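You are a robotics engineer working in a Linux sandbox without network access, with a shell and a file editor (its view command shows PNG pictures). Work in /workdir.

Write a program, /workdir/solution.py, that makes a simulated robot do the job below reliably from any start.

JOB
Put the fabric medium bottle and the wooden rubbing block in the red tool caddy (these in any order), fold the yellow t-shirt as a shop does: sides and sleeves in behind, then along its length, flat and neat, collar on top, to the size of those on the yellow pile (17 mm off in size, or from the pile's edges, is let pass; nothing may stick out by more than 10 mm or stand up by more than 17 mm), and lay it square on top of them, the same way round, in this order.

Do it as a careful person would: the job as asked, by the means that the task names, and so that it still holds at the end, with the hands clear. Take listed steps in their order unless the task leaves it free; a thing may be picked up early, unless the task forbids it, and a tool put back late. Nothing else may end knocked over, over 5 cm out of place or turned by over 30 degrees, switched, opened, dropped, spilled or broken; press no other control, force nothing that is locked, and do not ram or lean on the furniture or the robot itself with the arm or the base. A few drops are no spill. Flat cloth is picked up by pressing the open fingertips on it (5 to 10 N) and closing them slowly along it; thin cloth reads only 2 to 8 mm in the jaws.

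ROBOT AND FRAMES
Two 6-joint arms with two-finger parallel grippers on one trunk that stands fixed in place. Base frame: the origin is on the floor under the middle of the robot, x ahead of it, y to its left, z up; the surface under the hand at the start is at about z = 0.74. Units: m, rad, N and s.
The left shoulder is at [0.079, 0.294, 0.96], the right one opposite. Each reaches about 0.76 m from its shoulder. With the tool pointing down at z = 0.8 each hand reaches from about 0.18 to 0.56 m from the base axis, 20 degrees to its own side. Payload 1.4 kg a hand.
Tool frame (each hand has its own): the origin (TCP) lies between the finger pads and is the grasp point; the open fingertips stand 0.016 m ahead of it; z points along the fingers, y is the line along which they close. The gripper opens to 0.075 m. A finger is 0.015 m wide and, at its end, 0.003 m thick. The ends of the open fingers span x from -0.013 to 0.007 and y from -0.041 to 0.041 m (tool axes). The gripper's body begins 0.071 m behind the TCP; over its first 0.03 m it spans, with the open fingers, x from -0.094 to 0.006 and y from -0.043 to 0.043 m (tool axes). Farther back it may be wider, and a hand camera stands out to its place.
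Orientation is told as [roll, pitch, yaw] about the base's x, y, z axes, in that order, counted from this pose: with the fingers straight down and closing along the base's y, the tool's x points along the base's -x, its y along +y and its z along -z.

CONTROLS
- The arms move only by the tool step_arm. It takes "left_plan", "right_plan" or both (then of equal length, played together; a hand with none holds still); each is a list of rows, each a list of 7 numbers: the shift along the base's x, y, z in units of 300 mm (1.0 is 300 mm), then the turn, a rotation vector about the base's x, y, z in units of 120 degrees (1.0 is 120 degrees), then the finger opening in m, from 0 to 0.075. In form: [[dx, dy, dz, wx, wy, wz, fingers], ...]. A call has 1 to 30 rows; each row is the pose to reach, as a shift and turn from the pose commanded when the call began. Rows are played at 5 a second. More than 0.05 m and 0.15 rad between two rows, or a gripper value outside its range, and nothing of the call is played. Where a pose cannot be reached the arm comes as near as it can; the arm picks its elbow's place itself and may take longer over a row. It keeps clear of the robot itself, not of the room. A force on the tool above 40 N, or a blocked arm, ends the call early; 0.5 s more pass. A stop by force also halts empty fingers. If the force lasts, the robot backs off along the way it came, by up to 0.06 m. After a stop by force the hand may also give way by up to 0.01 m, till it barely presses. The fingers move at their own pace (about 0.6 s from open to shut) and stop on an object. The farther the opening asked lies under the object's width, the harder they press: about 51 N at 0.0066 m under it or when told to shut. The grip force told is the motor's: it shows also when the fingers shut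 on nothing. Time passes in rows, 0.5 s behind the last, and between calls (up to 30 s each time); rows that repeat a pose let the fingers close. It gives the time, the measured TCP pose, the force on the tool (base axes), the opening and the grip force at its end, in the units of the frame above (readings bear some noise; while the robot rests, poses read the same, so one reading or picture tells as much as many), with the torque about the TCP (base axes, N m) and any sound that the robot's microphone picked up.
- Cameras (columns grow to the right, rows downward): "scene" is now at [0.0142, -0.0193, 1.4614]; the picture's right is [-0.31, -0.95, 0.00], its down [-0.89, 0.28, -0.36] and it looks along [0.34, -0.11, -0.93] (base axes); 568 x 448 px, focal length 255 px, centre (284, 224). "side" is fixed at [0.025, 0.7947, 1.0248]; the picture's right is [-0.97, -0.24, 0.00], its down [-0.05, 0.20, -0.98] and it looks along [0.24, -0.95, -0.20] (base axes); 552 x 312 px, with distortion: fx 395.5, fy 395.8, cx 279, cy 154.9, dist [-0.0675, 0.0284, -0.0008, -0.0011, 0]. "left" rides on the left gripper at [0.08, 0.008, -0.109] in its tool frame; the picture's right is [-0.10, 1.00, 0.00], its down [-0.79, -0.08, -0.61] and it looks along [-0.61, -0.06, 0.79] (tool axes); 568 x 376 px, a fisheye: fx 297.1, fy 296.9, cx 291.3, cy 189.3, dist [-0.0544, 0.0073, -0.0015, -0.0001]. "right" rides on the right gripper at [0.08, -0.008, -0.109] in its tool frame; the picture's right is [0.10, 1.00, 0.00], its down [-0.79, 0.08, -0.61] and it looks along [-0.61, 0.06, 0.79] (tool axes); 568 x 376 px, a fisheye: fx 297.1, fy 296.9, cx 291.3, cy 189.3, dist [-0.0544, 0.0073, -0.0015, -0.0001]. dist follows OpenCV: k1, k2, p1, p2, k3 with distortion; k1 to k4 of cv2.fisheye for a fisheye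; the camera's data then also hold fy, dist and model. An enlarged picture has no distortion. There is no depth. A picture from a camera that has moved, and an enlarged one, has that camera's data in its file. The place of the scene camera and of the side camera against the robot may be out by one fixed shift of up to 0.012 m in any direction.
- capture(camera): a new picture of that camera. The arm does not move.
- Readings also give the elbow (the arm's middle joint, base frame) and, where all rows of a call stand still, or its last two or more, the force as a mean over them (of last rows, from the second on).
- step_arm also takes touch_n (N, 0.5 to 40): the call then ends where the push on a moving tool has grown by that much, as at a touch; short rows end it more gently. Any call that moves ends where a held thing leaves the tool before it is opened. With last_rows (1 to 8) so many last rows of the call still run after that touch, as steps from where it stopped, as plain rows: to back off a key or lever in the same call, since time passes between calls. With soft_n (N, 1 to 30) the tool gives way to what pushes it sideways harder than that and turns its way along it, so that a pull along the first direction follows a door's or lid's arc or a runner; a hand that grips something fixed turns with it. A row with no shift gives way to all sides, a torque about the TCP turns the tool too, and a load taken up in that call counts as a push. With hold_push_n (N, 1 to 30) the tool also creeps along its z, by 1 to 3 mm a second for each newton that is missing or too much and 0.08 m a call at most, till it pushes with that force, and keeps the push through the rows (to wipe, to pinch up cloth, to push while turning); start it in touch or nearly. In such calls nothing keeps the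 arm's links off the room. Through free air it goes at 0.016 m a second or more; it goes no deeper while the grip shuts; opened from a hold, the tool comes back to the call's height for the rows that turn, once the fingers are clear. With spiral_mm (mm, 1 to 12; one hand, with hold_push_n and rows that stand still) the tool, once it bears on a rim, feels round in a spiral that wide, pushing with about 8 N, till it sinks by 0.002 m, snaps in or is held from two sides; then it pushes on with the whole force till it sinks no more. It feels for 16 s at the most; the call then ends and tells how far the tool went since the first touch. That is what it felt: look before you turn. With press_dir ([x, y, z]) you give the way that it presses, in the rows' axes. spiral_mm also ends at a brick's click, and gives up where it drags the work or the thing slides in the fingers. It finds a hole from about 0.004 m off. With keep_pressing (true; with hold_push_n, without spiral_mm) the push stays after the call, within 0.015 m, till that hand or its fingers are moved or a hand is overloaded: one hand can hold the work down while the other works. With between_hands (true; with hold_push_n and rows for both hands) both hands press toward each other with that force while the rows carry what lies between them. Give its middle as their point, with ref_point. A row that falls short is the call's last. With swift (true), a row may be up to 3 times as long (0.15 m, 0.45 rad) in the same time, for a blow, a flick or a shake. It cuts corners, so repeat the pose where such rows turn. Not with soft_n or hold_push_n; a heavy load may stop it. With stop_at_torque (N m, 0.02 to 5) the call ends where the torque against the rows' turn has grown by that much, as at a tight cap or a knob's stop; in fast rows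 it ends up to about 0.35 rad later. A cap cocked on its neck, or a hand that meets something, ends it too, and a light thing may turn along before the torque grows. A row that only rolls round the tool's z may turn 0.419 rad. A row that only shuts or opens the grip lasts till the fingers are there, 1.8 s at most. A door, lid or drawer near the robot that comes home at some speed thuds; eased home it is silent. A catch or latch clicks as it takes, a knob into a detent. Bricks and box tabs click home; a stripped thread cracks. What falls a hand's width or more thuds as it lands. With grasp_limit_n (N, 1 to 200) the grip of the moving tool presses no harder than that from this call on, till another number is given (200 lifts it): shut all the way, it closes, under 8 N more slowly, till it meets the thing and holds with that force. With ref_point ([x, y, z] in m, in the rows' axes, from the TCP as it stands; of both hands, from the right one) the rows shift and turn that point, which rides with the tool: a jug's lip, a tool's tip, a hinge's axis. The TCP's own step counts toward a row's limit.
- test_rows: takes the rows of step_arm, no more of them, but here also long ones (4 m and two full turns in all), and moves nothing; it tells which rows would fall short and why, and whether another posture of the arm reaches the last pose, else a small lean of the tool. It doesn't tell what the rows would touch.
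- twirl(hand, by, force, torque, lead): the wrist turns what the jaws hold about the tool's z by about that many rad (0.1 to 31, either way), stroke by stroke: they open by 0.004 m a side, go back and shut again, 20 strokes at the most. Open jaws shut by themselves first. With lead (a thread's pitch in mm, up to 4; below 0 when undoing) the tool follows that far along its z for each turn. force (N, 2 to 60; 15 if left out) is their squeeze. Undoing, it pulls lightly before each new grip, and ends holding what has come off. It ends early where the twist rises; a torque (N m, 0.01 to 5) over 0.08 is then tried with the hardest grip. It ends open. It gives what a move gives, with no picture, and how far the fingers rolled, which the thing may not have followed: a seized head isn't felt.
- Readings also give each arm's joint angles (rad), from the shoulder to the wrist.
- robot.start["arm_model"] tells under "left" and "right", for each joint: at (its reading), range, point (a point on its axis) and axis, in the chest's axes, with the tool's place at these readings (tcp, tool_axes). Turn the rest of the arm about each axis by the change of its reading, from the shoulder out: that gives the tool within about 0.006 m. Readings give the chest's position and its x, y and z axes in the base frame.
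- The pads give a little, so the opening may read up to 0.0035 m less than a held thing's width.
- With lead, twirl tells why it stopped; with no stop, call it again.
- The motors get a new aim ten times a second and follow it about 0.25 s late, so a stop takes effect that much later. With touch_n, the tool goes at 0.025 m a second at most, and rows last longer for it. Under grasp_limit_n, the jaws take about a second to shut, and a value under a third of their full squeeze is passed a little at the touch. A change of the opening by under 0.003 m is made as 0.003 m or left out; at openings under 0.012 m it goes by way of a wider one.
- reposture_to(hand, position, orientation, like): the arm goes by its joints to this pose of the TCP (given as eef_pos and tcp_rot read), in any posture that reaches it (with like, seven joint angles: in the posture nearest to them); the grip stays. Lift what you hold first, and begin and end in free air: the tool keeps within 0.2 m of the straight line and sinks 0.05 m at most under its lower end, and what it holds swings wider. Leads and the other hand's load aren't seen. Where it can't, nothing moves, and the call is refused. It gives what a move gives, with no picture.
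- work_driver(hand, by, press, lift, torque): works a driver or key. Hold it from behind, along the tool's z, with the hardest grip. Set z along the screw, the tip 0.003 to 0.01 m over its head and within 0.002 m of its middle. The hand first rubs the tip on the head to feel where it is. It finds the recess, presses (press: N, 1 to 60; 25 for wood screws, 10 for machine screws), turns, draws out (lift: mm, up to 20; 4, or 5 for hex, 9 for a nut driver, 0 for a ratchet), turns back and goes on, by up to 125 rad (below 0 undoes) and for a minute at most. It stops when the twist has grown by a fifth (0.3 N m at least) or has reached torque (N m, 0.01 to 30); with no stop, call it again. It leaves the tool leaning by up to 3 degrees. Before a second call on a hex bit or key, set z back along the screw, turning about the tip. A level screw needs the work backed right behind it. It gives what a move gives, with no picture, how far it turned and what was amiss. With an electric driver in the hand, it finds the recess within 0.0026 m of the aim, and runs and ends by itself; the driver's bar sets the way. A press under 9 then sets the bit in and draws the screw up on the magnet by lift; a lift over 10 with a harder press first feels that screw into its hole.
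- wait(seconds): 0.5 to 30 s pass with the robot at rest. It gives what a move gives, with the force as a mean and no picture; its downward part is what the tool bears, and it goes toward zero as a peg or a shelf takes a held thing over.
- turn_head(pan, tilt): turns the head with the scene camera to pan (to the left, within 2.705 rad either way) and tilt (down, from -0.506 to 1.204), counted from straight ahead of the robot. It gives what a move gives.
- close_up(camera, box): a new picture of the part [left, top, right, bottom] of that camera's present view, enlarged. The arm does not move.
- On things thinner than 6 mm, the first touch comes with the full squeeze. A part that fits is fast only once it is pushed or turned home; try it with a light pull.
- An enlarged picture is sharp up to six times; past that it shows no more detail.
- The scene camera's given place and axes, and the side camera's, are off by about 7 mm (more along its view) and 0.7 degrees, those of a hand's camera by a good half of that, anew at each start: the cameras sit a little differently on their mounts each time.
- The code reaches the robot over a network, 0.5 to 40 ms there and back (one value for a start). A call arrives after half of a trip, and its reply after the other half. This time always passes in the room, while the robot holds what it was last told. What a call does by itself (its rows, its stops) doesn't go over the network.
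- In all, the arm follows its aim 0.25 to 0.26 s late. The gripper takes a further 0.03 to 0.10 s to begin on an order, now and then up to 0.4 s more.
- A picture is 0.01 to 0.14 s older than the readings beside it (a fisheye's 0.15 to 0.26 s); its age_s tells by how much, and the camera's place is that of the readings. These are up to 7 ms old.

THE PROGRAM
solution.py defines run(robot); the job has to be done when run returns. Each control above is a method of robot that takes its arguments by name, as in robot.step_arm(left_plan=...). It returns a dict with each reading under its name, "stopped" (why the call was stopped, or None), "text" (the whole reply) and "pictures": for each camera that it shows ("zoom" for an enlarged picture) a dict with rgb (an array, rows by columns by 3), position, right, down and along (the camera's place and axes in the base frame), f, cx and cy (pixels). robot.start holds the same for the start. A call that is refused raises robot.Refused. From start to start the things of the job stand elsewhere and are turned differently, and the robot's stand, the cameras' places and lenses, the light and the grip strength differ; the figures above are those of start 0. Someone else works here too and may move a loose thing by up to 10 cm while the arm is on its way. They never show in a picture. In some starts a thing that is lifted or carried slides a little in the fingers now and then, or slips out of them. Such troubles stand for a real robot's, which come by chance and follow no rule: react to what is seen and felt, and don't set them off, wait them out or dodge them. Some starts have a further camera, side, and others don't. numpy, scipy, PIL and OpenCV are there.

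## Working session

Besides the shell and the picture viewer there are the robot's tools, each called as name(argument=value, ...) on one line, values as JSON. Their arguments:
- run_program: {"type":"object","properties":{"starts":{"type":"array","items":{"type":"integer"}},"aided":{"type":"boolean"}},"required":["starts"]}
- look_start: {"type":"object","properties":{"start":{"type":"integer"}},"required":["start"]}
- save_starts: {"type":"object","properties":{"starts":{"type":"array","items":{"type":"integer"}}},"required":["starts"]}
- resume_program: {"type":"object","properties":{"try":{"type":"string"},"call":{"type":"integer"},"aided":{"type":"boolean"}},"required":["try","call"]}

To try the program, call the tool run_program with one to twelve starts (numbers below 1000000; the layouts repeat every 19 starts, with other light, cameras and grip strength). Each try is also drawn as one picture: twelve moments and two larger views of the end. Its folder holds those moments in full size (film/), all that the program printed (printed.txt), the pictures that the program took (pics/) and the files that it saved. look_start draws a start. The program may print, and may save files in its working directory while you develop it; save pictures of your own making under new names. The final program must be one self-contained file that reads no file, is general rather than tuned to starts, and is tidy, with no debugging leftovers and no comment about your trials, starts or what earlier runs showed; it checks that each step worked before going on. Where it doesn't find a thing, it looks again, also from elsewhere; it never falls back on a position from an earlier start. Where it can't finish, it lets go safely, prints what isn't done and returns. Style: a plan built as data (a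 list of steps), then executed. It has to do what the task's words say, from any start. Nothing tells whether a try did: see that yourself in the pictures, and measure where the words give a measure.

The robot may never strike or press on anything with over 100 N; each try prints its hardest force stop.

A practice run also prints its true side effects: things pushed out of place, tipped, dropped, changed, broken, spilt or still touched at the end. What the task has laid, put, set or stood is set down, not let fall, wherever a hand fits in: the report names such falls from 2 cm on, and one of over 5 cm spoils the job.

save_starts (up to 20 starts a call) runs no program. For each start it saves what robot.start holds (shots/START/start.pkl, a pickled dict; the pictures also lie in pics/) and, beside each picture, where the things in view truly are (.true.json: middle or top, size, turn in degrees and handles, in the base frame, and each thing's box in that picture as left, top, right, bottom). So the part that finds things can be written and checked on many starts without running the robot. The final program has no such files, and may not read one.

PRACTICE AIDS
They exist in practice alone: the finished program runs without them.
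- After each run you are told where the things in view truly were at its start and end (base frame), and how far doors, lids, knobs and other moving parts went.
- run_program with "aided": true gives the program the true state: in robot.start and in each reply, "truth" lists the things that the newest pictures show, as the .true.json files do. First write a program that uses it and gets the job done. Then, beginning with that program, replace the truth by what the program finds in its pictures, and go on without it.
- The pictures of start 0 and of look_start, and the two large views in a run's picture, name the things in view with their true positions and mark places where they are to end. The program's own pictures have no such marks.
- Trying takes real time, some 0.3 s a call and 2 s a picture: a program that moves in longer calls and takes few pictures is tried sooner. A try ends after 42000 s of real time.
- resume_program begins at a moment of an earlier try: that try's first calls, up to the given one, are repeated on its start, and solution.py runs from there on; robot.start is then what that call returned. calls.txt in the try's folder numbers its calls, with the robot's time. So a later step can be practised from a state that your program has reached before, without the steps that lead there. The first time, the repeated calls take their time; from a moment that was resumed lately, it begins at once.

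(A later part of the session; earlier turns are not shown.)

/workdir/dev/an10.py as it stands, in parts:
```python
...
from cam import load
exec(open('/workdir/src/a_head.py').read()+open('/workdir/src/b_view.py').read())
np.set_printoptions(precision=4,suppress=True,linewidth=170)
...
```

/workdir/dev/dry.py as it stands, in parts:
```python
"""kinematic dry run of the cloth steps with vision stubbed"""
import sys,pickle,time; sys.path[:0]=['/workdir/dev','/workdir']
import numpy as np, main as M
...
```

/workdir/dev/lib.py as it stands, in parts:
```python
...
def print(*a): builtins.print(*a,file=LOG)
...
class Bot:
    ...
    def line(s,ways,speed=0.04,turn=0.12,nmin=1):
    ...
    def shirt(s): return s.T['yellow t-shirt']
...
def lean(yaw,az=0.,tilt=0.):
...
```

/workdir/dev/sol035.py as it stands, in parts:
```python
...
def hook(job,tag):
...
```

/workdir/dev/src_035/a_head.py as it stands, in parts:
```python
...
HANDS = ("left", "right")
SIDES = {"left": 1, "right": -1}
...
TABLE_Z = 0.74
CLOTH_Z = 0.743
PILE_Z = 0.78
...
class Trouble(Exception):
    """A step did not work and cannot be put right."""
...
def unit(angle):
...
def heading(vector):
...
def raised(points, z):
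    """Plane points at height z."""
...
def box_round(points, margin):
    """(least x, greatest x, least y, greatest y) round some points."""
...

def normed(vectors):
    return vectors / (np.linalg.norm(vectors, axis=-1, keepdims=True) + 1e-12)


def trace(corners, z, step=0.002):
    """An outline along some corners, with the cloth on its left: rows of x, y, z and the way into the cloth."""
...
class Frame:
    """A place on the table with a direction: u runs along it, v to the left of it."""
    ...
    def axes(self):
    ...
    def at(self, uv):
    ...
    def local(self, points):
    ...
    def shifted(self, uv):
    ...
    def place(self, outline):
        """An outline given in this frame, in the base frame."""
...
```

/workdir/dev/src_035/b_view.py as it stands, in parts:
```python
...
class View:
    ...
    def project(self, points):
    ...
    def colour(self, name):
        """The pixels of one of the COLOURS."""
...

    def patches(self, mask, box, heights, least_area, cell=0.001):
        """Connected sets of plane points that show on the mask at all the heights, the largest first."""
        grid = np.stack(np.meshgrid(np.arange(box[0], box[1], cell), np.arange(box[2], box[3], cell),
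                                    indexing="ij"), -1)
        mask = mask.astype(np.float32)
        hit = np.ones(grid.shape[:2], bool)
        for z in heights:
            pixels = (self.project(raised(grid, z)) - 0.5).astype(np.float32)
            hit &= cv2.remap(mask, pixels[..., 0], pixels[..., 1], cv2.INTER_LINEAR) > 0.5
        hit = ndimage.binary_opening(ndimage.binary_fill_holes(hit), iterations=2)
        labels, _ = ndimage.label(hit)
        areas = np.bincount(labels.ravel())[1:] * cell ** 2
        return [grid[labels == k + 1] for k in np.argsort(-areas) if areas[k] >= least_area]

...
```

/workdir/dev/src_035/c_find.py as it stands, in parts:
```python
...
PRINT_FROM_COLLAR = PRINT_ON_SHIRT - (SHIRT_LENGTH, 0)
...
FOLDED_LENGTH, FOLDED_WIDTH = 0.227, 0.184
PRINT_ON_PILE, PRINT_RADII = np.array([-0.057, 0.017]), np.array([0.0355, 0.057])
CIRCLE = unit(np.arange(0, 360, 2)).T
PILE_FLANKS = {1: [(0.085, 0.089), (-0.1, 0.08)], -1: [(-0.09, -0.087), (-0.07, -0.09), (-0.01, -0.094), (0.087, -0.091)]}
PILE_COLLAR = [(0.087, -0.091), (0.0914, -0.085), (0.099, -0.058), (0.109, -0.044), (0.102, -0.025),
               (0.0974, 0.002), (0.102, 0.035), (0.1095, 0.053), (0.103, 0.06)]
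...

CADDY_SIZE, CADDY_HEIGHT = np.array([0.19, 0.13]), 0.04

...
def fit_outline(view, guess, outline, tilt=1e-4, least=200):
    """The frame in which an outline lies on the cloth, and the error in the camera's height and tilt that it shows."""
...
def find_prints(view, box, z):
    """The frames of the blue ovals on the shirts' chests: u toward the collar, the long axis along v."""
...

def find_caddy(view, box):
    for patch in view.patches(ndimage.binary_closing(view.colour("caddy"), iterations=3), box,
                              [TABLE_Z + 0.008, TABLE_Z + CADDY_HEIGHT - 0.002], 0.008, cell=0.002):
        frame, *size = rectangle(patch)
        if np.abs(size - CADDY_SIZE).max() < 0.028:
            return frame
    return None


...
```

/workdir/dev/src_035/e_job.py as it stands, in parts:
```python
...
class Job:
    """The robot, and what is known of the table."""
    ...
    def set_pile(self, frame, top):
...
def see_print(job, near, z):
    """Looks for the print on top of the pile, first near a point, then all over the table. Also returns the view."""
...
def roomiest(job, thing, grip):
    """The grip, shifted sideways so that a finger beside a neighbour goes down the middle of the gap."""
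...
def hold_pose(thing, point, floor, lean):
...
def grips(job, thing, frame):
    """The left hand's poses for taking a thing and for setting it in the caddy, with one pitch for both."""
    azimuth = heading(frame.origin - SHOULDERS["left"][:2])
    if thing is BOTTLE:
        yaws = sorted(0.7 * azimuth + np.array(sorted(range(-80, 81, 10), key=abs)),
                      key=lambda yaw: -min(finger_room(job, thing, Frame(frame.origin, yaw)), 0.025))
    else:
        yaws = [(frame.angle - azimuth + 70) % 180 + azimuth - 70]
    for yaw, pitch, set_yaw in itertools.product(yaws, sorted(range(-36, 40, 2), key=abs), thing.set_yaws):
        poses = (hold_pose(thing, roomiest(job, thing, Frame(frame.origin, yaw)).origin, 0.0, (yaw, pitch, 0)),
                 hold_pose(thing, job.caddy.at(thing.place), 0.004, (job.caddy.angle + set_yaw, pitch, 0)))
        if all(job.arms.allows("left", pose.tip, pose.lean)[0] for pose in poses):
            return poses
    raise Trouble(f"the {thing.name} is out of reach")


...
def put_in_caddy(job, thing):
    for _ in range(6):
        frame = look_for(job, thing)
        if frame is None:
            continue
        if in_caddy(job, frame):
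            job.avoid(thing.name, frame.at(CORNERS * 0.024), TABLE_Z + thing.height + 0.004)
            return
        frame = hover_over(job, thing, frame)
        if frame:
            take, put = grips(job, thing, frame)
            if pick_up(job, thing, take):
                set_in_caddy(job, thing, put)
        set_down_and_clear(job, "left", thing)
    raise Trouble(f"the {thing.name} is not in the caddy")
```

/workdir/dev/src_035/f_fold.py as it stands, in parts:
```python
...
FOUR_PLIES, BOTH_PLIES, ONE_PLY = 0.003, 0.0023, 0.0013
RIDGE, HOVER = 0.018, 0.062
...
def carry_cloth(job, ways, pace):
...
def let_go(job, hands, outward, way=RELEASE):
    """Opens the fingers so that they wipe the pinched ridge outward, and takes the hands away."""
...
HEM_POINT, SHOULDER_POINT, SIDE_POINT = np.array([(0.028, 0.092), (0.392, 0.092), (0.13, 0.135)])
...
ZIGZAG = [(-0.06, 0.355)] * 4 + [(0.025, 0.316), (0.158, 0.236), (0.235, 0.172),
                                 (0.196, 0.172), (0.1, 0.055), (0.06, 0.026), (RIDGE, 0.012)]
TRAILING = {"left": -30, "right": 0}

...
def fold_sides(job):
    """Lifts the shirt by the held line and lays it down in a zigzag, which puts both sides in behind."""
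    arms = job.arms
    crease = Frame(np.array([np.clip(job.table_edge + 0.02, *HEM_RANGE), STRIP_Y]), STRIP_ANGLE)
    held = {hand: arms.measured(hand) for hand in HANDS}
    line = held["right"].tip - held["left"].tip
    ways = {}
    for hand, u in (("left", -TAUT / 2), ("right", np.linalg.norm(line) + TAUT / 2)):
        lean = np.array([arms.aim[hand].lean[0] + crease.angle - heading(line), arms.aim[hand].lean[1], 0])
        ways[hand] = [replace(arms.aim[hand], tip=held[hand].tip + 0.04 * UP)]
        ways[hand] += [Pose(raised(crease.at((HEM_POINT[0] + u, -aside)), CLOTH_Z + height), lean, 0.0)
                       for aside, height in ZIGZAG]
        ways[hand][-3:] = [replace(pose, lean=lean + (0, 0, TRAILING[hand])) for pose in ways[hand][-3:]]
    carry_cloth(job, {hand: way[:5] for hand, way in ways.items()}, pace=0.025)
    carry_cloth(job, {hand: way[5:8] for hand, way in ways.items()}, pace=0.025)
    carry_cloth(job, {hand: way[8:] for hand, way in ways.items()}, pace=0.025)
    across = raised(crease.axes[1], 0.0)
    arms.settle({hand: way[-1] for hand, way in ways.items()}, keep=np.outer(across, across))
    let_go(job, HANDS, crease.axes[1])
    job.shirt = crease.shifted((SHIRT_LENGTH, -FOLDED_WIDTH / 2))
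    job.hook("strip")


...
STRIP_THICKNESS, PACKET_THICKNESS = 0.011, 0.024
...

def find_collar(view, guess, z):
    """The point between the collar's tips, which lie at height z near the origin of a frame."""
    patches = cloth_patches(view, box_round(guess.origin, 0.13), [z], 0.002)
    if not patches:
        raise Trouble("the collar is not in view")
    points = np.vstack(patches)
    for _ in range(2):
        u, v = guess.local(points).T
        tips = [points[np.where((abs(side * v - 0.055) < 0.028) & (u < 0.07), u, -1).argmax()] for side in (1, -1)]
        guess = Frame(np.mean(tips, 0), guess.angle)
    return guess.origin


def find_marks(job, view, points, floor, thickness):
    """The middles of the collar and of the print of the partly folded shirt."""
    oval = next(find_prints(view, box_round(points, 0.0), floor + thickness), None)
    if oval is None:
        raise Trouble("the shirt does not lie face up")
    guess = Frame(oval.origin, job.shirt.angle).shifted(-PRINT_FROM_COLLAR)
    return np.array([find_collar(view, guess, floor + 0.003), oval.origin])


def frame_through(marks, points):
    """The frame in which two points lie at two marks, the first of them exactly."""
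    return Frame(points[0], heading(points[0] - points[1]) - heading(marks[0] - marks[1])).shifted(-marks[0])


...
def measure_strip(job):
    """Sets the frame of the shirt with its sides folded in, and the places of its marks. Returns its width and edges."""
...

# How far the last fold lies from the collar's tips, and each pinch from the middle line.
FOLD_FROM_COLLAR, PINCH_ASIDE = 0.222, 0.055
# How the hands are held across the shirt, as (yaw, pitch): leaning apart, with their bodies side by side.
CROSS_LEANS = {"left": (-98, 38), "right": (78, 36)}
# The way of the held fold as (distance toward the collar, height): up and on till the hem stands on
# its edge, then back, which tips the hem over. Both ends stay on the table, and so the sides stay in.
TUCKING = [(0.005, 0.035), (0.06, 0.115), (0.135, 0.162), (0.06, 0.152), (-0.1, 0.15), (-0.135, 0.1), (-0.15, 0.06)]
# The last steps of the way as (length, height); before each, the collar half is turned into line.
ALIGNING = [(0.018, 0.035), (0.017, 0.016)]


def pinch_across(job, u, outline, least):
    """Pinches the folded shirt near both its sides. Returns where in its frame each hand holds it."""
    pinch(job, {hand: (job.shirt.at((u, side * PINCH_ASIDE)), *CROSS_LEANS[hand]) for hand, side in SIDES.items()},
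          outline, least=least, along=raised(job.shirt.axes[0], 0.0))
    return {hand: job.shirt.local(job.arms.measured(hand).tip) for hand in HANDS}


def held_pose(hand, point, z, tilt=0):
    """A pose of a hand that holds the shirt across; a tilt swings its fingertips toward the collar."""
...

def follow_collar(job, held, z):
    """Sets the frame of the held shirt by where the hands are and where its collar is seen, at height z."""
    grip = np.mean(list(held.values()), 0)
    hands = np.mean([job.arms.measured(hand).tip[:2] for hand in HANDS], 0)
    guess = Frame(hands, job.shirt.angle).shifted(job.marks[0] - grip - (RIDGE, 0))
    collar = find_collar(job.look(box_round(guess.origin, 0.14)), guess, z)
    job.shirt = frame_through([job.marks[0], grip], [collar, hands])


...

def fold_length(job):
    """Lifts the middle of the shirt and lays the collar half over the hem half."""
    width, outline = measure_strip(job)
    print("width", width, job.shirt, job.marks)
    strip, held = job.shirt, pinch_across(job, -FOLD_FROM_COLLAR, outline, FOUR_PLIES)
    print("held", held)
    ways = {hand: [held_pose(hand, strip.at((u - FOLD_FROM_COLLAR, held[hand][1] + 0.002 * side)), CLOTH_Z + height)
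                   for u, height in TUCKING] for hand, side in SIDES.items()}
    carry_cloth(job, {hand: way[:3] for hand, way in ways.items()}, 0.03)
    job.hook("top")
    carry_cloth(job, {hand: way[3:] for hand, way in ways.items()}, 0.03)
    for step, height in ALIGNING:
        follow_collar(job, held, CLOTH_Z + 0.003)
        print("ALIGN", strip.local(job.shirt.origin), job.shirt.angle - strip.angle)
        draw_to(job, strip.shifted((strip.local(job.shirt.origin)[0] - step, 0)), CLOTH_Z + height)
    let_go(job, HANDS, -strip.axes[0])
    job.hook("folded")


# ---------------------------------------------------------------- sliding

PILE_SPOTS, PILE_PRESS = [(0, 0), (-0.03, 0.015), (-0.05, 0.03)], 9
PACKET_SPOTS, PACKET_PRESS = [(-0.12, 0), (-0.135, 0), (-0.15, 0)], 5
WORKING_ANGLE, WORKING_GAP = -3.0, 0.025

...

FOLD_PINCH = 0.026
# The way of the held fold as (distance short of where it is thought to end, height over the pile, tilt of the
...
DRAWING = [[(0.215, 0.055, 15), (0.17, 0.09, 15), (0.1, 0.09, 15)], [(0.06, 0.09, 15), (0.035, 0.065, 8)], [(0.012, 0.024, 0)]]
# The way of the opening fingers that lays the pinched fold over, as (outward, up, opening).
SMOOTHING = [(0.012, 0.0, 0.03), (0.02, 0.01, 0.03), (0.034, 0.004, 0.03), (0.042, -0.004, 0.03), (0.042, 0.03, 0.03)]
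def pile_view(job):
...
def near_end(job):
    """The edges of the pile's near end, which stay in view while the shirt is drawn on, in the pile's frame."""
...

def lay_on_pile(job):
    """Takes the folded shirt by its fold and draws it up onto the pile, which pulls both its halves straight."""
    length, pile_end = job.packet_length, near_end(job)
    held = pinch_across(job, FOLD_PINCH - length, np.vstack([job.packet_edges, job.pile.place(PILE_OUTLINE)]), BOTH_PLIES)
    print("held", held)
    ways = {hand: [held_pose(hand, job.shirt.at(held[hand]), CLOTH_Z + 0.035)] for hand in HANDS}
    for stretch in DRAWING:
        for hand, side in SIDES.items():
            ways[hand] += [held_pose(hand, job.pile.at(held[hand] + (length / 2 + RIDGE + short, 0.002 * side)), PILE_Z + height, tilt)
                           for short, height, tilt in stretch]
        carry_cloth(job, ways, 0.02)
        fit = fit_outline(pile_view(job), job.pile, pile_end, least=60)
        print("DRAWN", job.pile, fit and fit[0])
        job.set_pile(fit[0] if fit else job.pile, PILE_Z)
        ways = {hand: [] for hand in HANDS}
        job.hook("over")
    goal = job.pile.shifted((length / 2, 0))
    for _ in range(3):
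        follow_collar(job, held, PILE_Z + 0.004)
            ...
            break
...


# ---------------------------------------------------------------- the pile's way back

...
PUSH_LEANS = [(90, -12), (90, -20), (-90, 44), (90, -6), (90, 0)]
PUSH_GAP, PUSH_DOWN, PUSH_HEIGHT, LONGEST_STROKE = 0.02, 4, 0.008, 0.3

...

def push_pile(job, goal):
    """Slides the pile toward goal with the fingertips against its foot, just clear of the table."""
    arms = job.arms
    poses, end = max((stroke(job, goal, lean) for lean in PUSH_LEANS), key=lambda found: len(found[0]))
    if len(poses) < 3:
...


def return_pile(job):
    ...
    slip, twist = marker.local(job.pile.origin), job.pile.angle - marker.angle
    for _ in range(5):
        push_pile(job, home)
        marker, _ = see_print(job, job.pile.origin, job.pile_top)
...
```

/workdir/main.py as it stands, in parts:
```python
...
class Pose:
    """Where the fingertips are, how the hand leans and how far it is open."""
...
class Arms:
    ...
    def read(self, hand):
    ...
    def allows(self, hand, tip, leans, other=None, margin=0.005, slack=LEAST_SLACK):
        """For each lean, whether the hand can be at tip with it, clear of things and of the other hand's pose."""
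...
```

```bash
cd /workdir; cat > /tmp/ed1.py <<'EOF'
import re
def sub(f,a,b,n=1):
    s=open(f).read(); assert s.count(a)>=1,(f,a); 
    if n==1: assert s.count(a)==1,(f,a,s.count(a))
    open(f,'w').write(s.replace(a,b))
def between(f,a,b,new):
    s=open(f).read(); i=s.index(a); j=s.index(b,i) if b else len(s)
    open(f,'w').write(s[:i]+new+s[j:])
EOF
cp /tmp/ed1.py dev/ed.py
cat > /tmp/e.py <<'EOF'
import sys; sys.path.insert(0,'/workdir/dev')
from ed import *
B='/workdir/src/b_view.py'; C='/workdir/src/c_find.py'; F='/workdir/src/f_fold.py'; E='/workdir/src/e_job.py'
between(B,'    def patches(self','        hit = ndimage.binary_opening','''    def laid(self, image, grid, z):
        """An image of this view, laid out on a grid of plane points at height z."""
        pixels = (self.project(raised(grid, z)) - 0.5).astype(np.float32)
        return cv2.remap(image.astype(np.float32), pixels[..., 0], pixels[..., 1], cv2.INTER_LINEAR)

    def patches(self, mask, box, heights, least_area, cell=0.001):
        """Connected sets of plane points that show on the mask at all the heights, the largest first."""
        grid = grid_over(box, cell)
        hit = np.all([self.laid(mask, grid, z) > 0.5 for z in heights], 0)
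''')
sub('/workdir/src/a_head.py','def normed(','''def grid_over(box, cell):
    return np.stack(np.meshgrid(np.arange(box[0], box[1], cell), np.arange(box[2], box[3], cell), indexing="ij"), -1)


def normed(''')
between(C,'PILE_FLANKS =','PILE_COLLAR =','')
between(C,'PILE_COLLAR =','CADDY_SIZE,','''# What the cameras see of the pile against the table: its right side and its collar; and its print.
PILE_RIM = [(-0.09, -0.087), (-0.07, -0.09), (-0.01, -0.094), (0.087, -0.091), (0.0914, -0.085), (0.099, -0.058),
            (0.109, -0.044), (0.102, -0.025), (0.0974, 0.002), (0.102, 0.035), (0.1095, 0.053), (0.103, 0.06)]
PILE_OUTLINE = np.vstack([trace(PILE_RIM, PILE_Z - 0.009), trace(PRINT_ON_PILE + CIRCLE[::-1] * PRINT_RADII, PILE_Z - 0.002, 1)])
# The seam round the front of the neck, from the point between the collar's tips.
NECK_SEAM = 0.061 * unit(np.arange(104, 257, 2)).T - (0.0075, 0)

''')
sub(C,'def find_caddy(','''def find_collar(view, guess, z, reach=0.05):
    """The point between the collar's tips, near the origin of a frame; found by the neck's seam, even if half hidden."""
    grid = guess.at(grid_over(box_round([0, 0], reach + 0.08), 0.001))
    light = cv2.GaussianBlur(view.laid(view.light, grid, z), (0, 0), 0.7)
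    cloth = ndimage.binary_erosion(view.laid(view.colour("cloth"), grid, z) > 0.5, iterations=4)
    seams = np.minimum(cv2.morphologyEx(light, cv2.MORPH_BLACKHAT, np.ones((5, 5))), 0.1) * cloth
    seams = cv2.GaussianBlur(seams, (0, 0), 1.8) - cv2.GaussianBlur(seams, (0, 0), 5)
    votes = np.mean([np.roll(seams, -shift, (0, 1)) for shift in np.round(NECK_SEAM * 1000).astype(int)], 0)[80:-80, 80:-80]
    print("votes", votes.max())
    return grid[80:-80, 80:-80].reshape(-1, 2)[votes.argmax()] if votes.max() > 0.003 else None


def find_caddy(''')
between(F,'def find_collar(','def frame_through','''def find_marks(job, view, points, floor, thickness):
    """The middles of the collar and of the print of the partly folded shirt."""
    for oval in find_prints(view, box_round(points, 0.0), floor + thickness):
        collar = find_collar(view, Frame(oval.origin, job.shirt.angle).shifted(-PRINT_FROM_COLLAR), floor + 0.01)
        if collar is not None:
            return np.array([collar, oval.origin])
    raise Trouble("the shirt does not lie face up")


''')
sub(F,'''TRAILING = {"left": -30, "right": 0}''','''# For each hand: how much farther it goes before it turns back, and how it leans as it does.
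TURNING, TRAILING = {"left": 0.008, "right": 0.024}, {"left": -30, "right": 0}''')
sub(F,'''        ways[hand] += [Pose(raised(crease.at((HEM_POINT[0] + u, -aside)), CLOTH_Z + height), lean, 0.0)
                       for aside, height in ZIGZAG]
''','''        ways[hand] += [Pose(raised(crease.at((HEM_POINT[0] + u, -aside - TURNING[hand] * (aside > 0.19))), CLOTH_Z + height),
                            lean, 0.0) for aside, height in ZIGZAG]
''')
between(F,'# How far the last fold lies','def pinch_across','''# How far the last fold lies from the collar's tips, and each pinch from the middle line.
FOLD_FROM_COLLAR, PINCH_ASIDE = 0.225, 0.06
# How the hands are held across the shirt, as (yaw, pitch): leaning apart, with their bodies side by side.
CROSS_LEANS = {"left": (-98, 38), "right": (78, 36)}
# The way of the held fold as (distance from its farthest or nearest place, height): up and on, which draws the hem
# after it, then back over the hem half. It stays low, so that the sides and sleeves stay in.
RISING = [(-0.03, 0.065), (0.0, 0.1)]
TUCKING = [(0.075, 0.1), (0.037, 0.06), (0.012, 0.03), (0.0, 0.018)]
FOLD_RANGE, FOLD_ADVANCE = (0.262, 0.525), 0.06


''')
between(F,'def follow_collar(','# ---------------------------------------------------------------- sliding','''def fold_length(job):
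    """Lifts the middle of the shirt and lays the collar half over the hem half, whose end is left curled under."""
    width, outline = measure_strip(job)
    print("width", width, job.shirt, job.marks)
    held = pinch_across(job, -FOLD_FROM_COLLAR, outline, FOUR_PLIES)
    print("held", held)
    fold = job.shirt.shifted((-FOLD_FROM_COLLAR, 0))
    nearest = max(FOLD_RANGE[0], job.table_edge - 0.005) - fold.origin[0]
    farthest = np.clip(FOLD_RANGE[1] - fold.origin[0], 0.0, FOLD_ADVANCE)
    way = [(0.0, 0.03)] + [(max(farthest + u, 0.0), height) for u, height in RISING] + [(nearest + u, height) for u, height in TUCKING]
    carry_cloth(job, {hand: [held_pose(hand, fold.at((u, held[hand][1] + 0.002 * side)), CLOTH_Z + height) for u, height in way]
                      for hand, side in SIDES.items()}, 0.03)
    job.hook("top")
    job.shirt = job.shirt.shifted((nearest - RIDGE, 0))
    let_go(job, HANDS, -fold.axes[0])
    job.hook("folded")


''')
sub(F,'[(0, 0), (-0.03, 0.015), (-0.05, 0.03)], 9','[(0, 0), (-0.03, 0.015), (-0.05, 0.03)], 12')
sub(F,'PACKET_SPOTS, PACKET_PRESS = [(-0.12, 0), (-0.135, 0), (-0.15, 0)], 5','PACKET_SPOTS, PACKET_PRESS = [(-0.125, 0), (-0.138, 0), (-0.15, 0)], 5')
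sub(F,'WORKING_GAP = -3.0, 0.025','WORKING_GAP = -3.0, 0.02')
between(F,'FOLD_PINCH = 0.026','# The way of the opening fingers that lays','''# How far from the fold it is pinched, and how far the fold ends up behind the hands.
FOLD_PINCH, FOLD_OVERRUN = 0.026, 0.02
# The way of the held fold as (distance short of its end, height over the pile, tilt of the hands), in stretches. The
# first runs so high that the shirt's ends climb the pile's edge without pushing it along; the others steer the collar.
DRAWING = [[(0.21, 0.045, 15), (0.17, 0.068, 15), (0.085, 0.068, 15), (0.05, 0.055, 5)], [(0.022, 0.035, 0)], [(0.0, 0.016, 0)]]
MOST_STEER = 6.0
''')
between(F,'def lay_on_pile','# ---------------------------------------------------------------- the pile\'s way back','''def collar_aside(job, pile_end, short):
    """Looks where the pile is now, and returns how far to the left of its place on it the held shirt's collar is."""
    view = pile_view(job)
    fit = fit_outline(view, job.pile, pile_end, least=60)
    job.set_pile(fit[0] if fit else job.pile, PILE_Z)
    goal = job.pile.shifted(job.marks[0] + (job.packet_length / 2 + short, 0))
    collar = find_collar(view, goal, PILE_Z + 0.012)
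    print("LAY", job.pile, collar is not None and goal.local(collar))
    return 0.0 if collar is None else goal.local(collar)[1]


def lay_on_pile(job):
    """Takes the folded shirt by its fold and draws it up onto the pile, which pulls both its halves straight."""
    length, pile_end = job.packet_length, near_end(job)
    held = pinch_across(job, FOLD_PINCH - length, np.vstack([job.packet_edges, job.pile.place(PILE_OUTLINE)]), BOTH_PLIES)
    print("held", held)
    ways, steer = {hand: [held_pose(hand, job.shirt.at(held[hand]), CLOTH_Z + 0.035)] for hand in HANDS}, 0.0
    for stretch in DRAWING:
        for short, height, tilt in stretch:
            fold = Frame(job.pile.at((FOLD_OVERRUN - length / 2 + short, 0)), job.pile.angle + steer)
            for hand, side in SIDES.items():
                ways[hand].append(held_pose(hand, fold.at((0, held[hand][1] + 0.002 * side)), PILE_Z + height, tilt))
        carry_cloth(job, ways, 0.02)
        ways = {hand: [] for hand in HANDS}
        steer = np.clip(steer - 0.8 * np.degrees(collar_aside(job, pile_end, short) / length), -MOST_STEER, MOST_STEER)
        print("LAY steer", steer)
        job.hook("over")
    let_go(job, HANDS, -job.pile.axes[0], SMOOTHING)
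    job.set_pile(job.pile, PILE_Z + PACKET_THICKNESS)
    job.hook("done")


''')
between(F,'PUSH_GAP, PUSH_DOWN','def push_pile','''PUSH_GAP, PUSH_DOWN, PUSH_HEIGHT, PUSH_SPOT = 0.014, 4, 0.008, (0.003, FOLDED_WIDTH / 2 + 0.01)
# The sharpest turn that a pushed pile follows, in radians a metre.
SHARPEST_TURN = 3.5


def course(pile, goal):
    """The frames of one stroke toward goal. A pushed pile goes square to its side, so it is steered like a cart."""
    distance = -pile.local(goal.origin)[1]
    length = distance if distance < 0.17 else min(0.24, distance - 0.09)
    bearing = heading(goal.origin - pile.origin) + 90
    arrival = goal.angle + np.clip(bearing - goal.angle, -8, 8)
    frames, count = [pile], max(2, int(length / 0.02))
    for _ in range(count):
        aside, ahead = frames[-1].local(goal.origin) * (1, -1)
        ahead = max(ahead, 0.15)
        turn = np.clip(6 * aside / ahead ** 2 - 2 * np.radians(arrival - frames[-1].angle) / ahead, -SHARPEST_TURN, SHARPEST_TURN)
        frames.append(Frame(frames[-1].at((0, -length / count)), frames[-1].angle + np.degrees(turn * length / count)))
    return frames


def stroke(job, frames, lean):
    """The right hand's poses, as far as it reaches, for pushing the pile through some frames, and where the pile then is."""
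    pile, poses = job.pile, []
    frames = [pile.shifted((0, PUSH_GAP)), *frames]
    for frame in frames:
        job.set_pile(frame if poses else pile, job.pile_top)
        pose = Pose(raised(frame.at(PUSH_SPOT), TABLE_Z + 0.01), np.array([frame.angle + lean[0], lean[1], 0]), 0.075)
        if not job.arms.allows("right", pose.tip, pose.lean, slack=0.016)[0]:
            break
        poses.append(pose)
    job.set_pile(pile, job.pile_top)
    return poses, frames[len(poses) - 1]


''')
sub(F,'''max((stroke(job, goal, lean) for lean in PUSH_LEANS), key''','''max((stroke(job, course(job.pile, goal), lean) for lean in PUSH_LEANS), key''')
between(F,'    for _ in range(5):\n        push_pile',None,'''    for _ in range(6):
        push_pile(job, home)
        marker, _ = see_print(job, job.pile.origin, job.pile_top)
        job.set_pile(Frame(marker.at(slip), marker.angle + twist), job.pile_top)
        print("PILE", job.pile, home)
        job.hook("home")
        if job.pile.local(home.origin)[1] > -0.018:
            break
    if np.linalg.norm(job.pile.origin - home.origin) > 0.045 or abs(job.pile.angle - home.angle) > 25:
        raise Trouble("the pile is not back in its place")
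''')
between(E,'    for yaw, pitch, set_yaw in itertools.product(yaws','        if all(job.arms.allows','''    for roll, yaw, pitch, set_yaw in itertools.product((0, -10, 10, -20, 20), yaws, sorted(range(-36, 40, 2), key=abs), thing.set_yaws):
        poses = (hold_pose(thing, roomiest(job, thing, Frame(frame.origin, yaw)).origin, 0.0, (yaw, pitch, roll)),
                 hold_pose(thing, job.caddy.at(thing.place), 0.004, (job.caddy.angle + set_yaw, pitch, 0)))
''')
EOF
python3 /tmp/e.py && sh dev/build.sh && cat > dev/dry_stubs.py <<'EOF'
E0=np.zeros((0,5))
M.locate_shirt=lambda job,g,o:(g,None); M.see_pile=lambda job,near:Frame(near,job.pile.angle if np.allclose(near,job.pile.origin) else job.shirt.angle)
def ms(job): job.marks=np.array([(0,0),(-.174,.017)]); return .184,E0
def mp(job): job.packet_length=.23; job.packet_edges=E0
M.measure_strip=ms; M.measure_packet=mp; M.near_end=lambda job:E0; M.pile_view=lambda job:None; M.fit_outline=lambda *a,**k:None
M.find_collar=lambda view,g,z:g.origin
def sp(job,near,z):
    if '-p' in sys.argv: print('      pile',job.pile.origin,round(job.pile.angle),job.arms.aim['right'].lean)
    return job.pile,None
M.see_print=sp
Job.look=lambda job,box:None
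EOF
time python3 dev/dry.py -q -p 2>&1 | tail -150
```

```text
== 0 (0.193, -0.14, 0.338, -0.506, 10)
      pile [ 0.35 -0.09] -3 [-15.  80.   0.]
      pile [ 0.338 -0.33 ] -2 [-15.  80.   0.]
      pile [ 0.336 -0.416] -1 [-15.  80.   0.]
      pile [ 0.336 -0.506] 0 [-15.  80.   0.]
== 1 (0.243, -0.19, 0.424, -0.567, -5)
      pile [ 0.35 -0.09] -3 [-15.  80.   0.]
      pile [ 0.379 -0.327] 14 [-15.  80.   0.]
      pile [ 0.414 -0.477] 11 [-15.  80.   0.]
      pile [ 0.431 -0.566] 10 [-15.  80.   0.]
== 2 (0.293, -0.29, 0.425, -0.682, 3)
      pile [ 0.35  -0.147] -3 [-15.  80.   0.]
      pile [ 0.368 -0.386] 10 [-15.  80.   0.]
      pile [ 0.408 -0.594] 11 [-15.  80.   0.]
      pile [ 0.425 -0.682] 11 [-15.  80.   0.]
== 3 (0.193, -0.19, 0.321, -0.572, 14)
      pile [ 0.35 -0.09] -3 [-15.  80.   0.]
      pile [ 0.326 -0.329] -6 [-15.  80.   0.]
      pile [ 0.315 -0.481] -1 [-15.  80.   0.]
      pile [ 0.315 -0.572] 0 [-15.  80.   0.]
== 4 (0.343, -0.14, 0.444, -0.469, -2)
      pile [ 0.358 -0.09 ] -3 [-15.  80.   0.]
      pile [ 0.407 -0.323] 19 [-15.  80.   0.]
      pile [ 0.454 -0.465] 17 [-15.  80.   0.]
== 5 (0.193, -0.19, 0.379, -0.571, -4)
      pile [ 0.35 -0.09] -3 [-15.  80.   0.]
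      pile [ 0.357 -0.33 ] 5 [-15.  80.   0.]
      pile [ 0.372 -0.481] 5 [-15.  80.   0.]
      pile [ 0.38  -0.571] 5 [-15.  80.   0.]
== 6 (0.243, -0.14, 0.395, -0.537, -5)
      pile [ 0.35 -0.09] -3 [-15.  80.   0.]
      pile [ 0.368 -0.329] 9 [-15.  80.   0.]
      pile [ 0.387 -0.447] 8 [-15.  80.   0.]
      pile [ 0.4   -0.536] 8 [-15.  80.   0.]
== 7 (0.293, -0.19, 0.44, -0.583, -4)
      pile [ 0.35 -0.09] -3 [-15.  80.   0.]
      pile [ 0.383 -0.326] 16 [-15.  80.   0.]
      pile [ 0.428 -0.493] 13 [-15.  80.   0.]
      pile [ 0.448 -0.581] 11 [-15.  80.   0.]
== 8 (0.293, -0.24, 0.416, -0.618, 8)
      pile [ 0.35  -0.097] -3 [-15.  80.   0.]
      pile [ 0.367 -0.336] 10 [-15.  80.   0.]
      pile [ 0.4   -0.529] 10 [-15.  80.   0.]
      pile [ 0.416 -0.618] 10 [-15.  80.   0.]
== 9 (0.343, -0.19, 0.498, -0.587, 1)
      pile [ 0.358 -0.09 ] -3 [-15.  80.   0.]
      pile [ 0.406 -0.323] 22 [-15.  80.   0.]
      pile [ 0.478 -0.498] 19 [-15.  80.   0.]
      pile [ 0.507 -0.584] 18 [-15.  80.   0.]
== 10 (0.243, -0.19, 0.368, -0.542, -5)
      pile [ 0.35 -0.09] -3 [-15.  80.   0.]
      pile [ 0.354 -0.33 ] 4 [-15.  80.   0.]
      pile [ 0.363 -0.452] 4 [-15.  80.   0.]
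      pile [ 0.369 -0.542] 4 [-15.  80.   0.]
== 11 (0.243, -0.24, 0.406, -0.611, 10)
      pile [ 0.35  -0.097] -3 [-15.  80.   0.]
      pile [ 0.364 -0.336] 9 [-15.  80.   0.]
      pile [ 0.392 -0.522] 9 [-15.  80.   0.]
      pile [ 0.406 -0.611] 9 [-15.  80.   0.]
== 12 (0.193, -0.24, 0.345, -0.611, 5)
      pile [ 0.35  -0.097] -3 [-15.  80.   0.]
      pile [ 0.344 -0.337] 0 [-15.  80.   0.]
      pile [ 0.345 -0.521] 0 [-15.  80.   0.]
      pile [ 0.345 -0.611] 0 [-15.  80.   0.]
== 13 (0.343, -0.14, 0.501, -0.533, 5)
      pile [ 0.358 -0.09 ] -3 [-15.  80.   0.]
      pile [ 0.415 -0.32 ] 25 [-15.  80.   0.]
      pile [ 0.474 -0.446] 24 [-15.  80.   0.]
      pile [ 0.51  -0.529] 22 [-15.  80.   0.]
  return_pile     t=52 cpu=1.6 {'slackL': 0.172, 'slackR': 0.0, 'gap': 0.192, 'room': 0.004, 'turn': 0} [ 0.51  -0.529] 22
== 14 (0.293, -0.29, 0.483, -0.669, -10)
      pile [ 0.35  -0.147] -3 [-15.  80.   0.]
      pile [ 0.402 -0.379] 23 [-15.  80.   0.]
      pile [ 0.476 -0.574] 14 [-15.  80.   0.]
      pile [ 0.497 -0.666] 11 [-15.  80.   0.]
== 15 (0.243, -0.24, 0.394, -0.614, -16)
      pile [ 0.35  -0.097] -3 [-15.  80.   0.]
      pile [ 0.374 -0.335] 11 [-15.  80.   0.]
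      pile [ 0.4   -0.521] 3 [-15.  80.   0.]
      pile [ 0.404 -0.613] 1 [-15.  80.   0.]
== 16 (0.293, -0.14, 0.391, -0.537, -1)
      pile [ 0.35 -0.09] -3 [-15.  80.   0.]
      pile [ 0.364 -0.329] 8 [-15.  80.   0.]
      pile [ 0.38  -0.448] 7 [-15.  80.   0.]
      pile [ 0.391 -0.537] 7 [-15.  80.   0.]
== 17 (0.193, -0.24, 0.324, -0.644, 5)
      pile [ 0.35  -0.097] -3 [-15.  80.   0.]
      pile [ 0.338 -0.337] -3 [-15.  80.   0.]
      pile [ 0.328 -0.554] -3 [-15.  80.   0.]
      pile [ 0.324 -0.644] -3 [-15.  80.   0.]
== 18 (0.193, -0.09, 0.404, -0.485, -1)
      pile [ 0.35 -0.09] -3 [-15.  80.   0.]
      pile [ 0.375 -0.328] 12 [-15.  80.   0.]
      pile [ 0.408 -0.484] 12 [-15.  80.   0.]
== 98 (0.343, -0.24, 0.51, -0.64, 8)
      pile [ 0.358 -0.097] -3 [-15.  80.   0.]
      pile [ 0.396 -0.332] 19 [-15.  80.   0.]
      pile [ 0.482 -0.554] 21 [-15.  80.   0.]
      pile [ 0.514 -0.638] 20 [-15.  80.   0.]
== 99 (0.293, -0.29, 0.49, -0.69, -12)
      pile [ 0.35  -0.147] -3 [-15.  80.   0.]
      pile [ 0.403 -0.378] 24 [-15.  80.   0.]
      pile [ 0.485 -0.593] 13 [-15.  80.   0.]
      pile [ 0.505 -0.687] 10 [-15.  80.   0.]
real	2m16.981s
user	2m16.580s
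sys	0m0.573s
```

```bash
cd /workdir; sed -i 's/np.clip(bearing - goal.angle, -8, 8)/np.clip(bearing - goal.angle, -5, 5)/; s/ahead = max(ahead, 0.15)/ahead = max(ahead, 0.06)/' src/f_fold.py; sh dev/build.sh; python3 dev/dry.py -q -p 4 13 14 15 3 9 2>&1 | tail -40; python3 dev/dry.py -v 13 | sed -n '/slide the pile back/,$p' | cut -c1-120
```

```text
== 4 (0.343, -0.14, 0.444, -0.469, -2)
      pile [ 0.358 -0.09 ] -3 [-15.  80.   0.]
      pile [ 0.41  -0.322] 20 [-15.  80.   0.]
      pile [ 0.446 -0.467] 5 [-15.  80.   0.]
== 13 (0.343, -0.14, 0.501, -0.533, 5)
      pile [ 0.358 -0.09 ] -3 [-15.  80.   0.]
      pile [ 0.417 -0.319] 26 [-15.  80.   0.]
      pile [ 0.477 -0.444] 21 [-15.  80.   0.]
      pile [ 0.502 -0.532] 11 [-15.  80.   0.]
== 14 (0.293, -0.29, 0.483, -0.669, -10)
      pile [ 0.35  -0.147] -3 [-15.  80.   0.]
      pile [ 0.405 -0.378] 24 [-15.  80.   0.]
      pile [ 0.479 -0.571] 10 [-15.  80.   0.]
      pile [ 0.485 -0.668] -5 [-15.  80.   0.]
== 15 (0.243, -0.24, 0.394, -0.614, -16)
      pile [ 0.35  -0.097] -3 [-15.  80.   0.]
      pile [ 0.377 -0.335] 12 [-15.  80.   0.]
      pile [ 0.403 -0.52 ] 0 [-15.  80.   0.]
      pile [ 0.396 -0.614] -11 [-15.  80.   0.]
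== 3 (0.193, -0.19, 0.321, -0.572, 14)
      pile [ 0.35 -0.09] -3 [-15.  80.   0.]
      pile [ 0.323 -0.328] -7 [-15.  80.   0.]
      pile [ 0.312 -0.48 ] 2 [-15.  80.   0.]
      pile [ 0.32  -0.572] 9 [-15.  80.   0.]
== 9 (0.343, -0.19, 0.498, -0.587, 1)
      pile [ 0.358 -0.09 ] -3 [-15.  80.   0.]
      pile [ 0.409 -0.322] 23 [-15.  80.   0.]
      pile [ 0.481 -0.496] 16 [-15.  80.   0.]
      pile [ 0.499 -0.586] 6 [-15.  80.   0.]
  return_pile     t=61 cpu=1.4 {'slackL': 0.172, 'slackR': 0.0, 'gap': 0.192, 'room': 0.043, 'turn': 0} [ 0.499 -0.586] 6
slide the pile back to its place
    r [ 0.413 -0.364  1.228] [-2. 69.  0.] 0.075 0.383 0.221 [0.103]
    r [ 0.407 -0.309  1.175] [11. 58.  0.] 0.075 0.394 0.245 [0.109]
    r [ 0.4   -0.253  1.123] [23. 48.  0.] 0.075 0.402 0.245 [0.113]
    r [ 0.394 -0.197  1.07 ] [36. 37.  0.] 0.075 0.404 0.245 [0.114]
    r [ 0.387 -0.141  1.017] [49. 26.  0.] 0.075 0.378 0.245 [0.106]
    r [ 0.38  -0.086  0.965] [62. 15.  0.] 0.075 0.324 0.237 [0.087]
    r [ 0.374 -0.03   0.912] [74.  5.  0.] 0.075 0.255 0.194 [0.055]
    r [0.367 0.026 0.86 ] [87. -4. -3.] 0.075 0.192 0.133 [0.026]
    r [0.367 0.026 0.8  ] [87. -4. -3.] 0.075 0.212 0.097 [0.041]
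    r [0.367 0.026 0.76 ] [87. -4. -3.] 0.075 0.215 0.077 [0.047]
    r [0.367 0.026 0.749] [87. -4. -3.] 0.075 0.215 0.07 [0.048]
    r [0.367 0.026 0.749] [87. -4. -3.] 0.075 0.215 0.07 [0.048]
    r [ 0.358 -0.008  0.757] [91. -6.  0.] 0.075 0.23 0.077 [0.067]
    r [ 0.343 -0.069  0.757] [102.  -6.   0.] 0.075 0.258 0.057 [0.133]
    r [ 0.346 -0.131  0.757] [110.  -6.  -0.] 0.075 0.304 0.056 [0.182]
    r [ 0.36  -0.189  0.757] [115.  -6.   0.] 0.075 0.357 0.069 [0.211]
    r [ 0.375 -0.227  0.757] [116.  -6.   0.] 0.075 0.381 0.077 [0.218]
    r [ 0.363 -0.204  0.769] [116.  -6.   0.] 0.075 0.371 0.074 [0.216]
    r [ 0.363 -0.204  0.869] [116.  -6.   0.] 0.075 0.371 0.131 [0.182]
    r [ 0.369 -0.227  0.913] [102.   3.   0.] 0.045 0.395 0.182 [0.151]
    r [ 0.376 -0.25   0.957] [88. 12.  0.] 0.045 0.405 0.23 [0.124]
    r [ 0.382 -0.274  1.001] [74. 22.  0.] 0.045 0.411 0.245 [0.103]
    r [ 0.388 -0.297  1.045] [60. 31.  0.] 0.045 0.415 0.24 [0.089]
    r [ 0.39  -0.304  1.06 ] [55. 34. -0.] 0.045 0.416 0.235 [0.086]
    r [ 0.396 -0.328  1.104] [41. 43.  0.] 0.045 0.413 0.228 [0.081]
    r [ 0.402 -0.351  1.148] [27. 52. -0.] 0.045 0.403 0.212 [0.084]
    r [ 0.408 -0.374  1.192] [13. 62. -0.] 0.045 0.385 0.195 [0.091]
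    r [ 0.414 -0.397  1.236] [-1. 71.  0.] 0.045 0.374 0.186 [0.096]
    r [ 0.42 -0.42  1.28] [-15.  80.  -0.] 0.045 0.376 0.188 [0.097]
    r [ 0.414 -0.398  1.235] [-1. 70.  0.] 0.075 0.375 0.185 [0.094]
    r [ 0.409 -0.376  1.19 ] [13. 60.  0.] 0.075 0.388 0.193 [0.086]
    r [ 0.403 -0.354  1.145] [27. 50.  0.] 0.075 0.407 0.211 [0.078]
    r [ 0.398 -0.332  1.1  ] [41. 41.  0.] 0.075 0.416 0.227 [0.075]
    r [ 0.392 -0.31   1.055] [55. 31.  0.] 0.075 0.417 0.233 [0.081]
    r [ 0.387 -0.288  1.01 ] [69. 21.  0.] 0.075 0.414 0.245 [0.095]
    r [ 0.381 -0.266  0.965] [84. 11.  0.] 0.075 0.407 0.24 [0.116]
    r [ 0.376 -0.244  0.92 ] [98.  1.  0.] 0.075 0.396 0.191 [0.143]
    r [ 0.37  -0.221  0.875] [112.  -9.   0.] 0.075 0.381 0.138 [0.176]
    r [ 0.368 -0.214  0.86 ] [116. -12.   0.] 0.075 0.363 0.12 [0.188]
    r [ 0.368 -0.214  0.8  ] [116. -12.   0.] 0.075 0.363 0.083 [0.209]
    r [ 0.368 -0.214  0.76 ] [116. -12.   0.] 0.075 0.363 0.069 [0.217]
    r [ 0.368 -0.214  0.749] [116. -12.   0.] 0.075 0.363 0.058 [0.219]
    r [ 0.368 -0.214  0.749] [116. -12.   0.] 0.075 0.363 0.058 [0.219]
    r [ 0.384 -0.248  0.757] [117. -12.   0.] 0.075 0.382 0.066 [0.221]
    r [ 0.418 -0.308  0.757] [115. -12.   0.] 0.075 0.408 0.066 [0.206]
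    r [ 0.444 -0.348  0.757] [111. -12.   0.] 0.075 0.42 0.066 [0.182]
    r [ 0.435 -0.325  0.769] [111. -12.   0.] 0.075 0.414 0.078 [0.185]
    r [ 0.435 -0.325  0.869] [111. -12.   0.] 0.075 0.409 0.178 [0.156]
    r [ 0.433 -0.335  0.913] [97. -2.  0.] 0.045 0.417 0.219 [0.113]
    r [ 0.432 -0.345  0.957] [84.  8.  0.] 0.045 0.426 0.211 [0.079]
    r [ 0.43  -0.354  0.994] [73. 16. -1.] 0.045 0.429 0.192 [0.065]
    r [ 0.429 -0.362  1.03 ] [61. 24. -3.] 0.045 0.431 0.183 [0.058]
    r [ 0.428 -0.369  1.06 ] [52. 31. -3.] 0.045 0.433 0.18 [0.053]
    r [ 0.427 -0.376  1.089] [43. 39.  0.] 0.045 0.434 0.18 [0.049]
    r [ 0.425 -0.386  1.133] [30. 47.  0.] 0.045 0.427 0.174 [0.054]
    r [ 0.424 -0.396  1.177] [16. 57.  0.] 0.045 0.408 0.172 [0.07]
    r [ 0.422 -0.406  1.221] [ 3. 67.  0.] 0.045 0.384 0.172 [0.086]
    r [ 0.421 -0.417  1.265] [-11.  77.   0.] 0.045 0.375 0.183 [0.095]
    r [ 0.42 -0.42  1.28] [-15.  80.   0.] 0.045 0.376 0.188 [0.097]
    r [ 0.422 -0.411  1.235] [-2. 70.  0.] 0.075 0.379 0.173 [0.09]
    r [ 0.424 -0.402  1.19 ] [12. 60.  0.] 0.075 0.4 0.168 [0.076]
    r [ 0.426 -0.393  1.145] [25. 50.  0.] 0.075 0.423 0.171 [0.059]
    r [ 0.428 -0.384  1.1  ] [39. 41.  0.] 0.075 0.434 0.174 [0.047]
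    r [ 0.429 -0.377  1.07 ] [48. 34. -3.] 0.075 0.433 0.176 [0.053]
    r [ 0.431 -0.368  1.025] [61. 24. -3.] 0.075 0.432 0.176 [0.059]
    r [ 0.433 -0.361  0.987] [73. 16. -1.] 0.075 0.43 0.185 [0.066]
    r [ 0.435 -0.353  0.95 ] [84.  8.  0.] 0.075 0.427 0.202 [0.08]
    r [ 0.437 -0.344  0.905] [97. -2.  0.] 0.075 0.42 0.216 [0.114]
    r [ 0.439 -0.335  0.86 ] [111. -12.   0.] 0.075 0.412 0.169 [0.158]
    r [ 0.439 -0.335  0.8  ] [111. -12.   0.] 0.075 0.415 0.109 [0.177]
    r [ 0.439 -0.335  0.76 ] [111. -12.   0.] 0.075 0.417 0.069 [0.184]
    r [ 0.439 -0.335  0.749] [111. -12.   0.] 0.075 0.417 0.058 [0.186]
    r [ 0.439 -0.335  0.749] [111. -12.   0.] 0.075 0.417 0.058 [0.186]
    r [ 0.456 -0.368  0.757] [108. -12.   0.] 0.075 0.425 0.066 [0.166]
    r [ 0.487 -0.431  0.757] [101. -12.   0.] 0.075 0.435 0.066 [0.123]
    r [ 0.482 -0.407  0.769] [101. -12.   0.] 0.075 0.431 0.078 [0.128]
    r [ 0.482 -0.407  0.869] [101. -12.   0.] 0.075 0.429 0.178 [0.103]
    r [ 0.475 -0.408  0.916] [87. -1.  0.] 0.045 0.433 0.166 [0.063]
    r [ 0.469 -0.409  0.956] [76.  7. -1.] 0.045 0.436 0.15 [0.045]
    r [ 0.464 -0.41   0.987] [67. 15. -4.] 0.045 0.436 0.144 [0.044]
    r [ 0.458 -0.412  1.027] [56. 23. -6.] 0.045 0.437 0.143 [0.041]
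    r [ 0.455 -0.413  1.051] [49. 31. -4.] 0.045 0.438 0.142 [0.038]
    r [ 0.449 -0.414  1.09 ] [38. 38. -3.] 0.045 0.438 0.154 [0.035]
    r [ 0.444 -0.415  1.122] [29. 45.  0.] 0.045 0.437 0.147 [0.037]
    r [ 0.437 -0.416  1.169] [16. 55.  0.] 0.045 0.422 0.152 [0.059]
    r [ 0.43  -0.418  1.217] [ 3. 66.  0.] 0.045 0.391 0.161 [0.08]
    r [ 0.422 -0.419  1.264] [-11.  76.   0.] 0.045 0.375 0.18 [0.094]
    r [ 0.42 -0.42  1.28] [-15.  80.   0.] 0.045 0.376 0.188 [0.097]
  return_pile     t=61 cpu=1.4 {'slackL': 0.172, 'slackR': 0.026, 'gap': 0.192, 'room': 0.054, 'turn': 0} [ 0.502 -0.532
```

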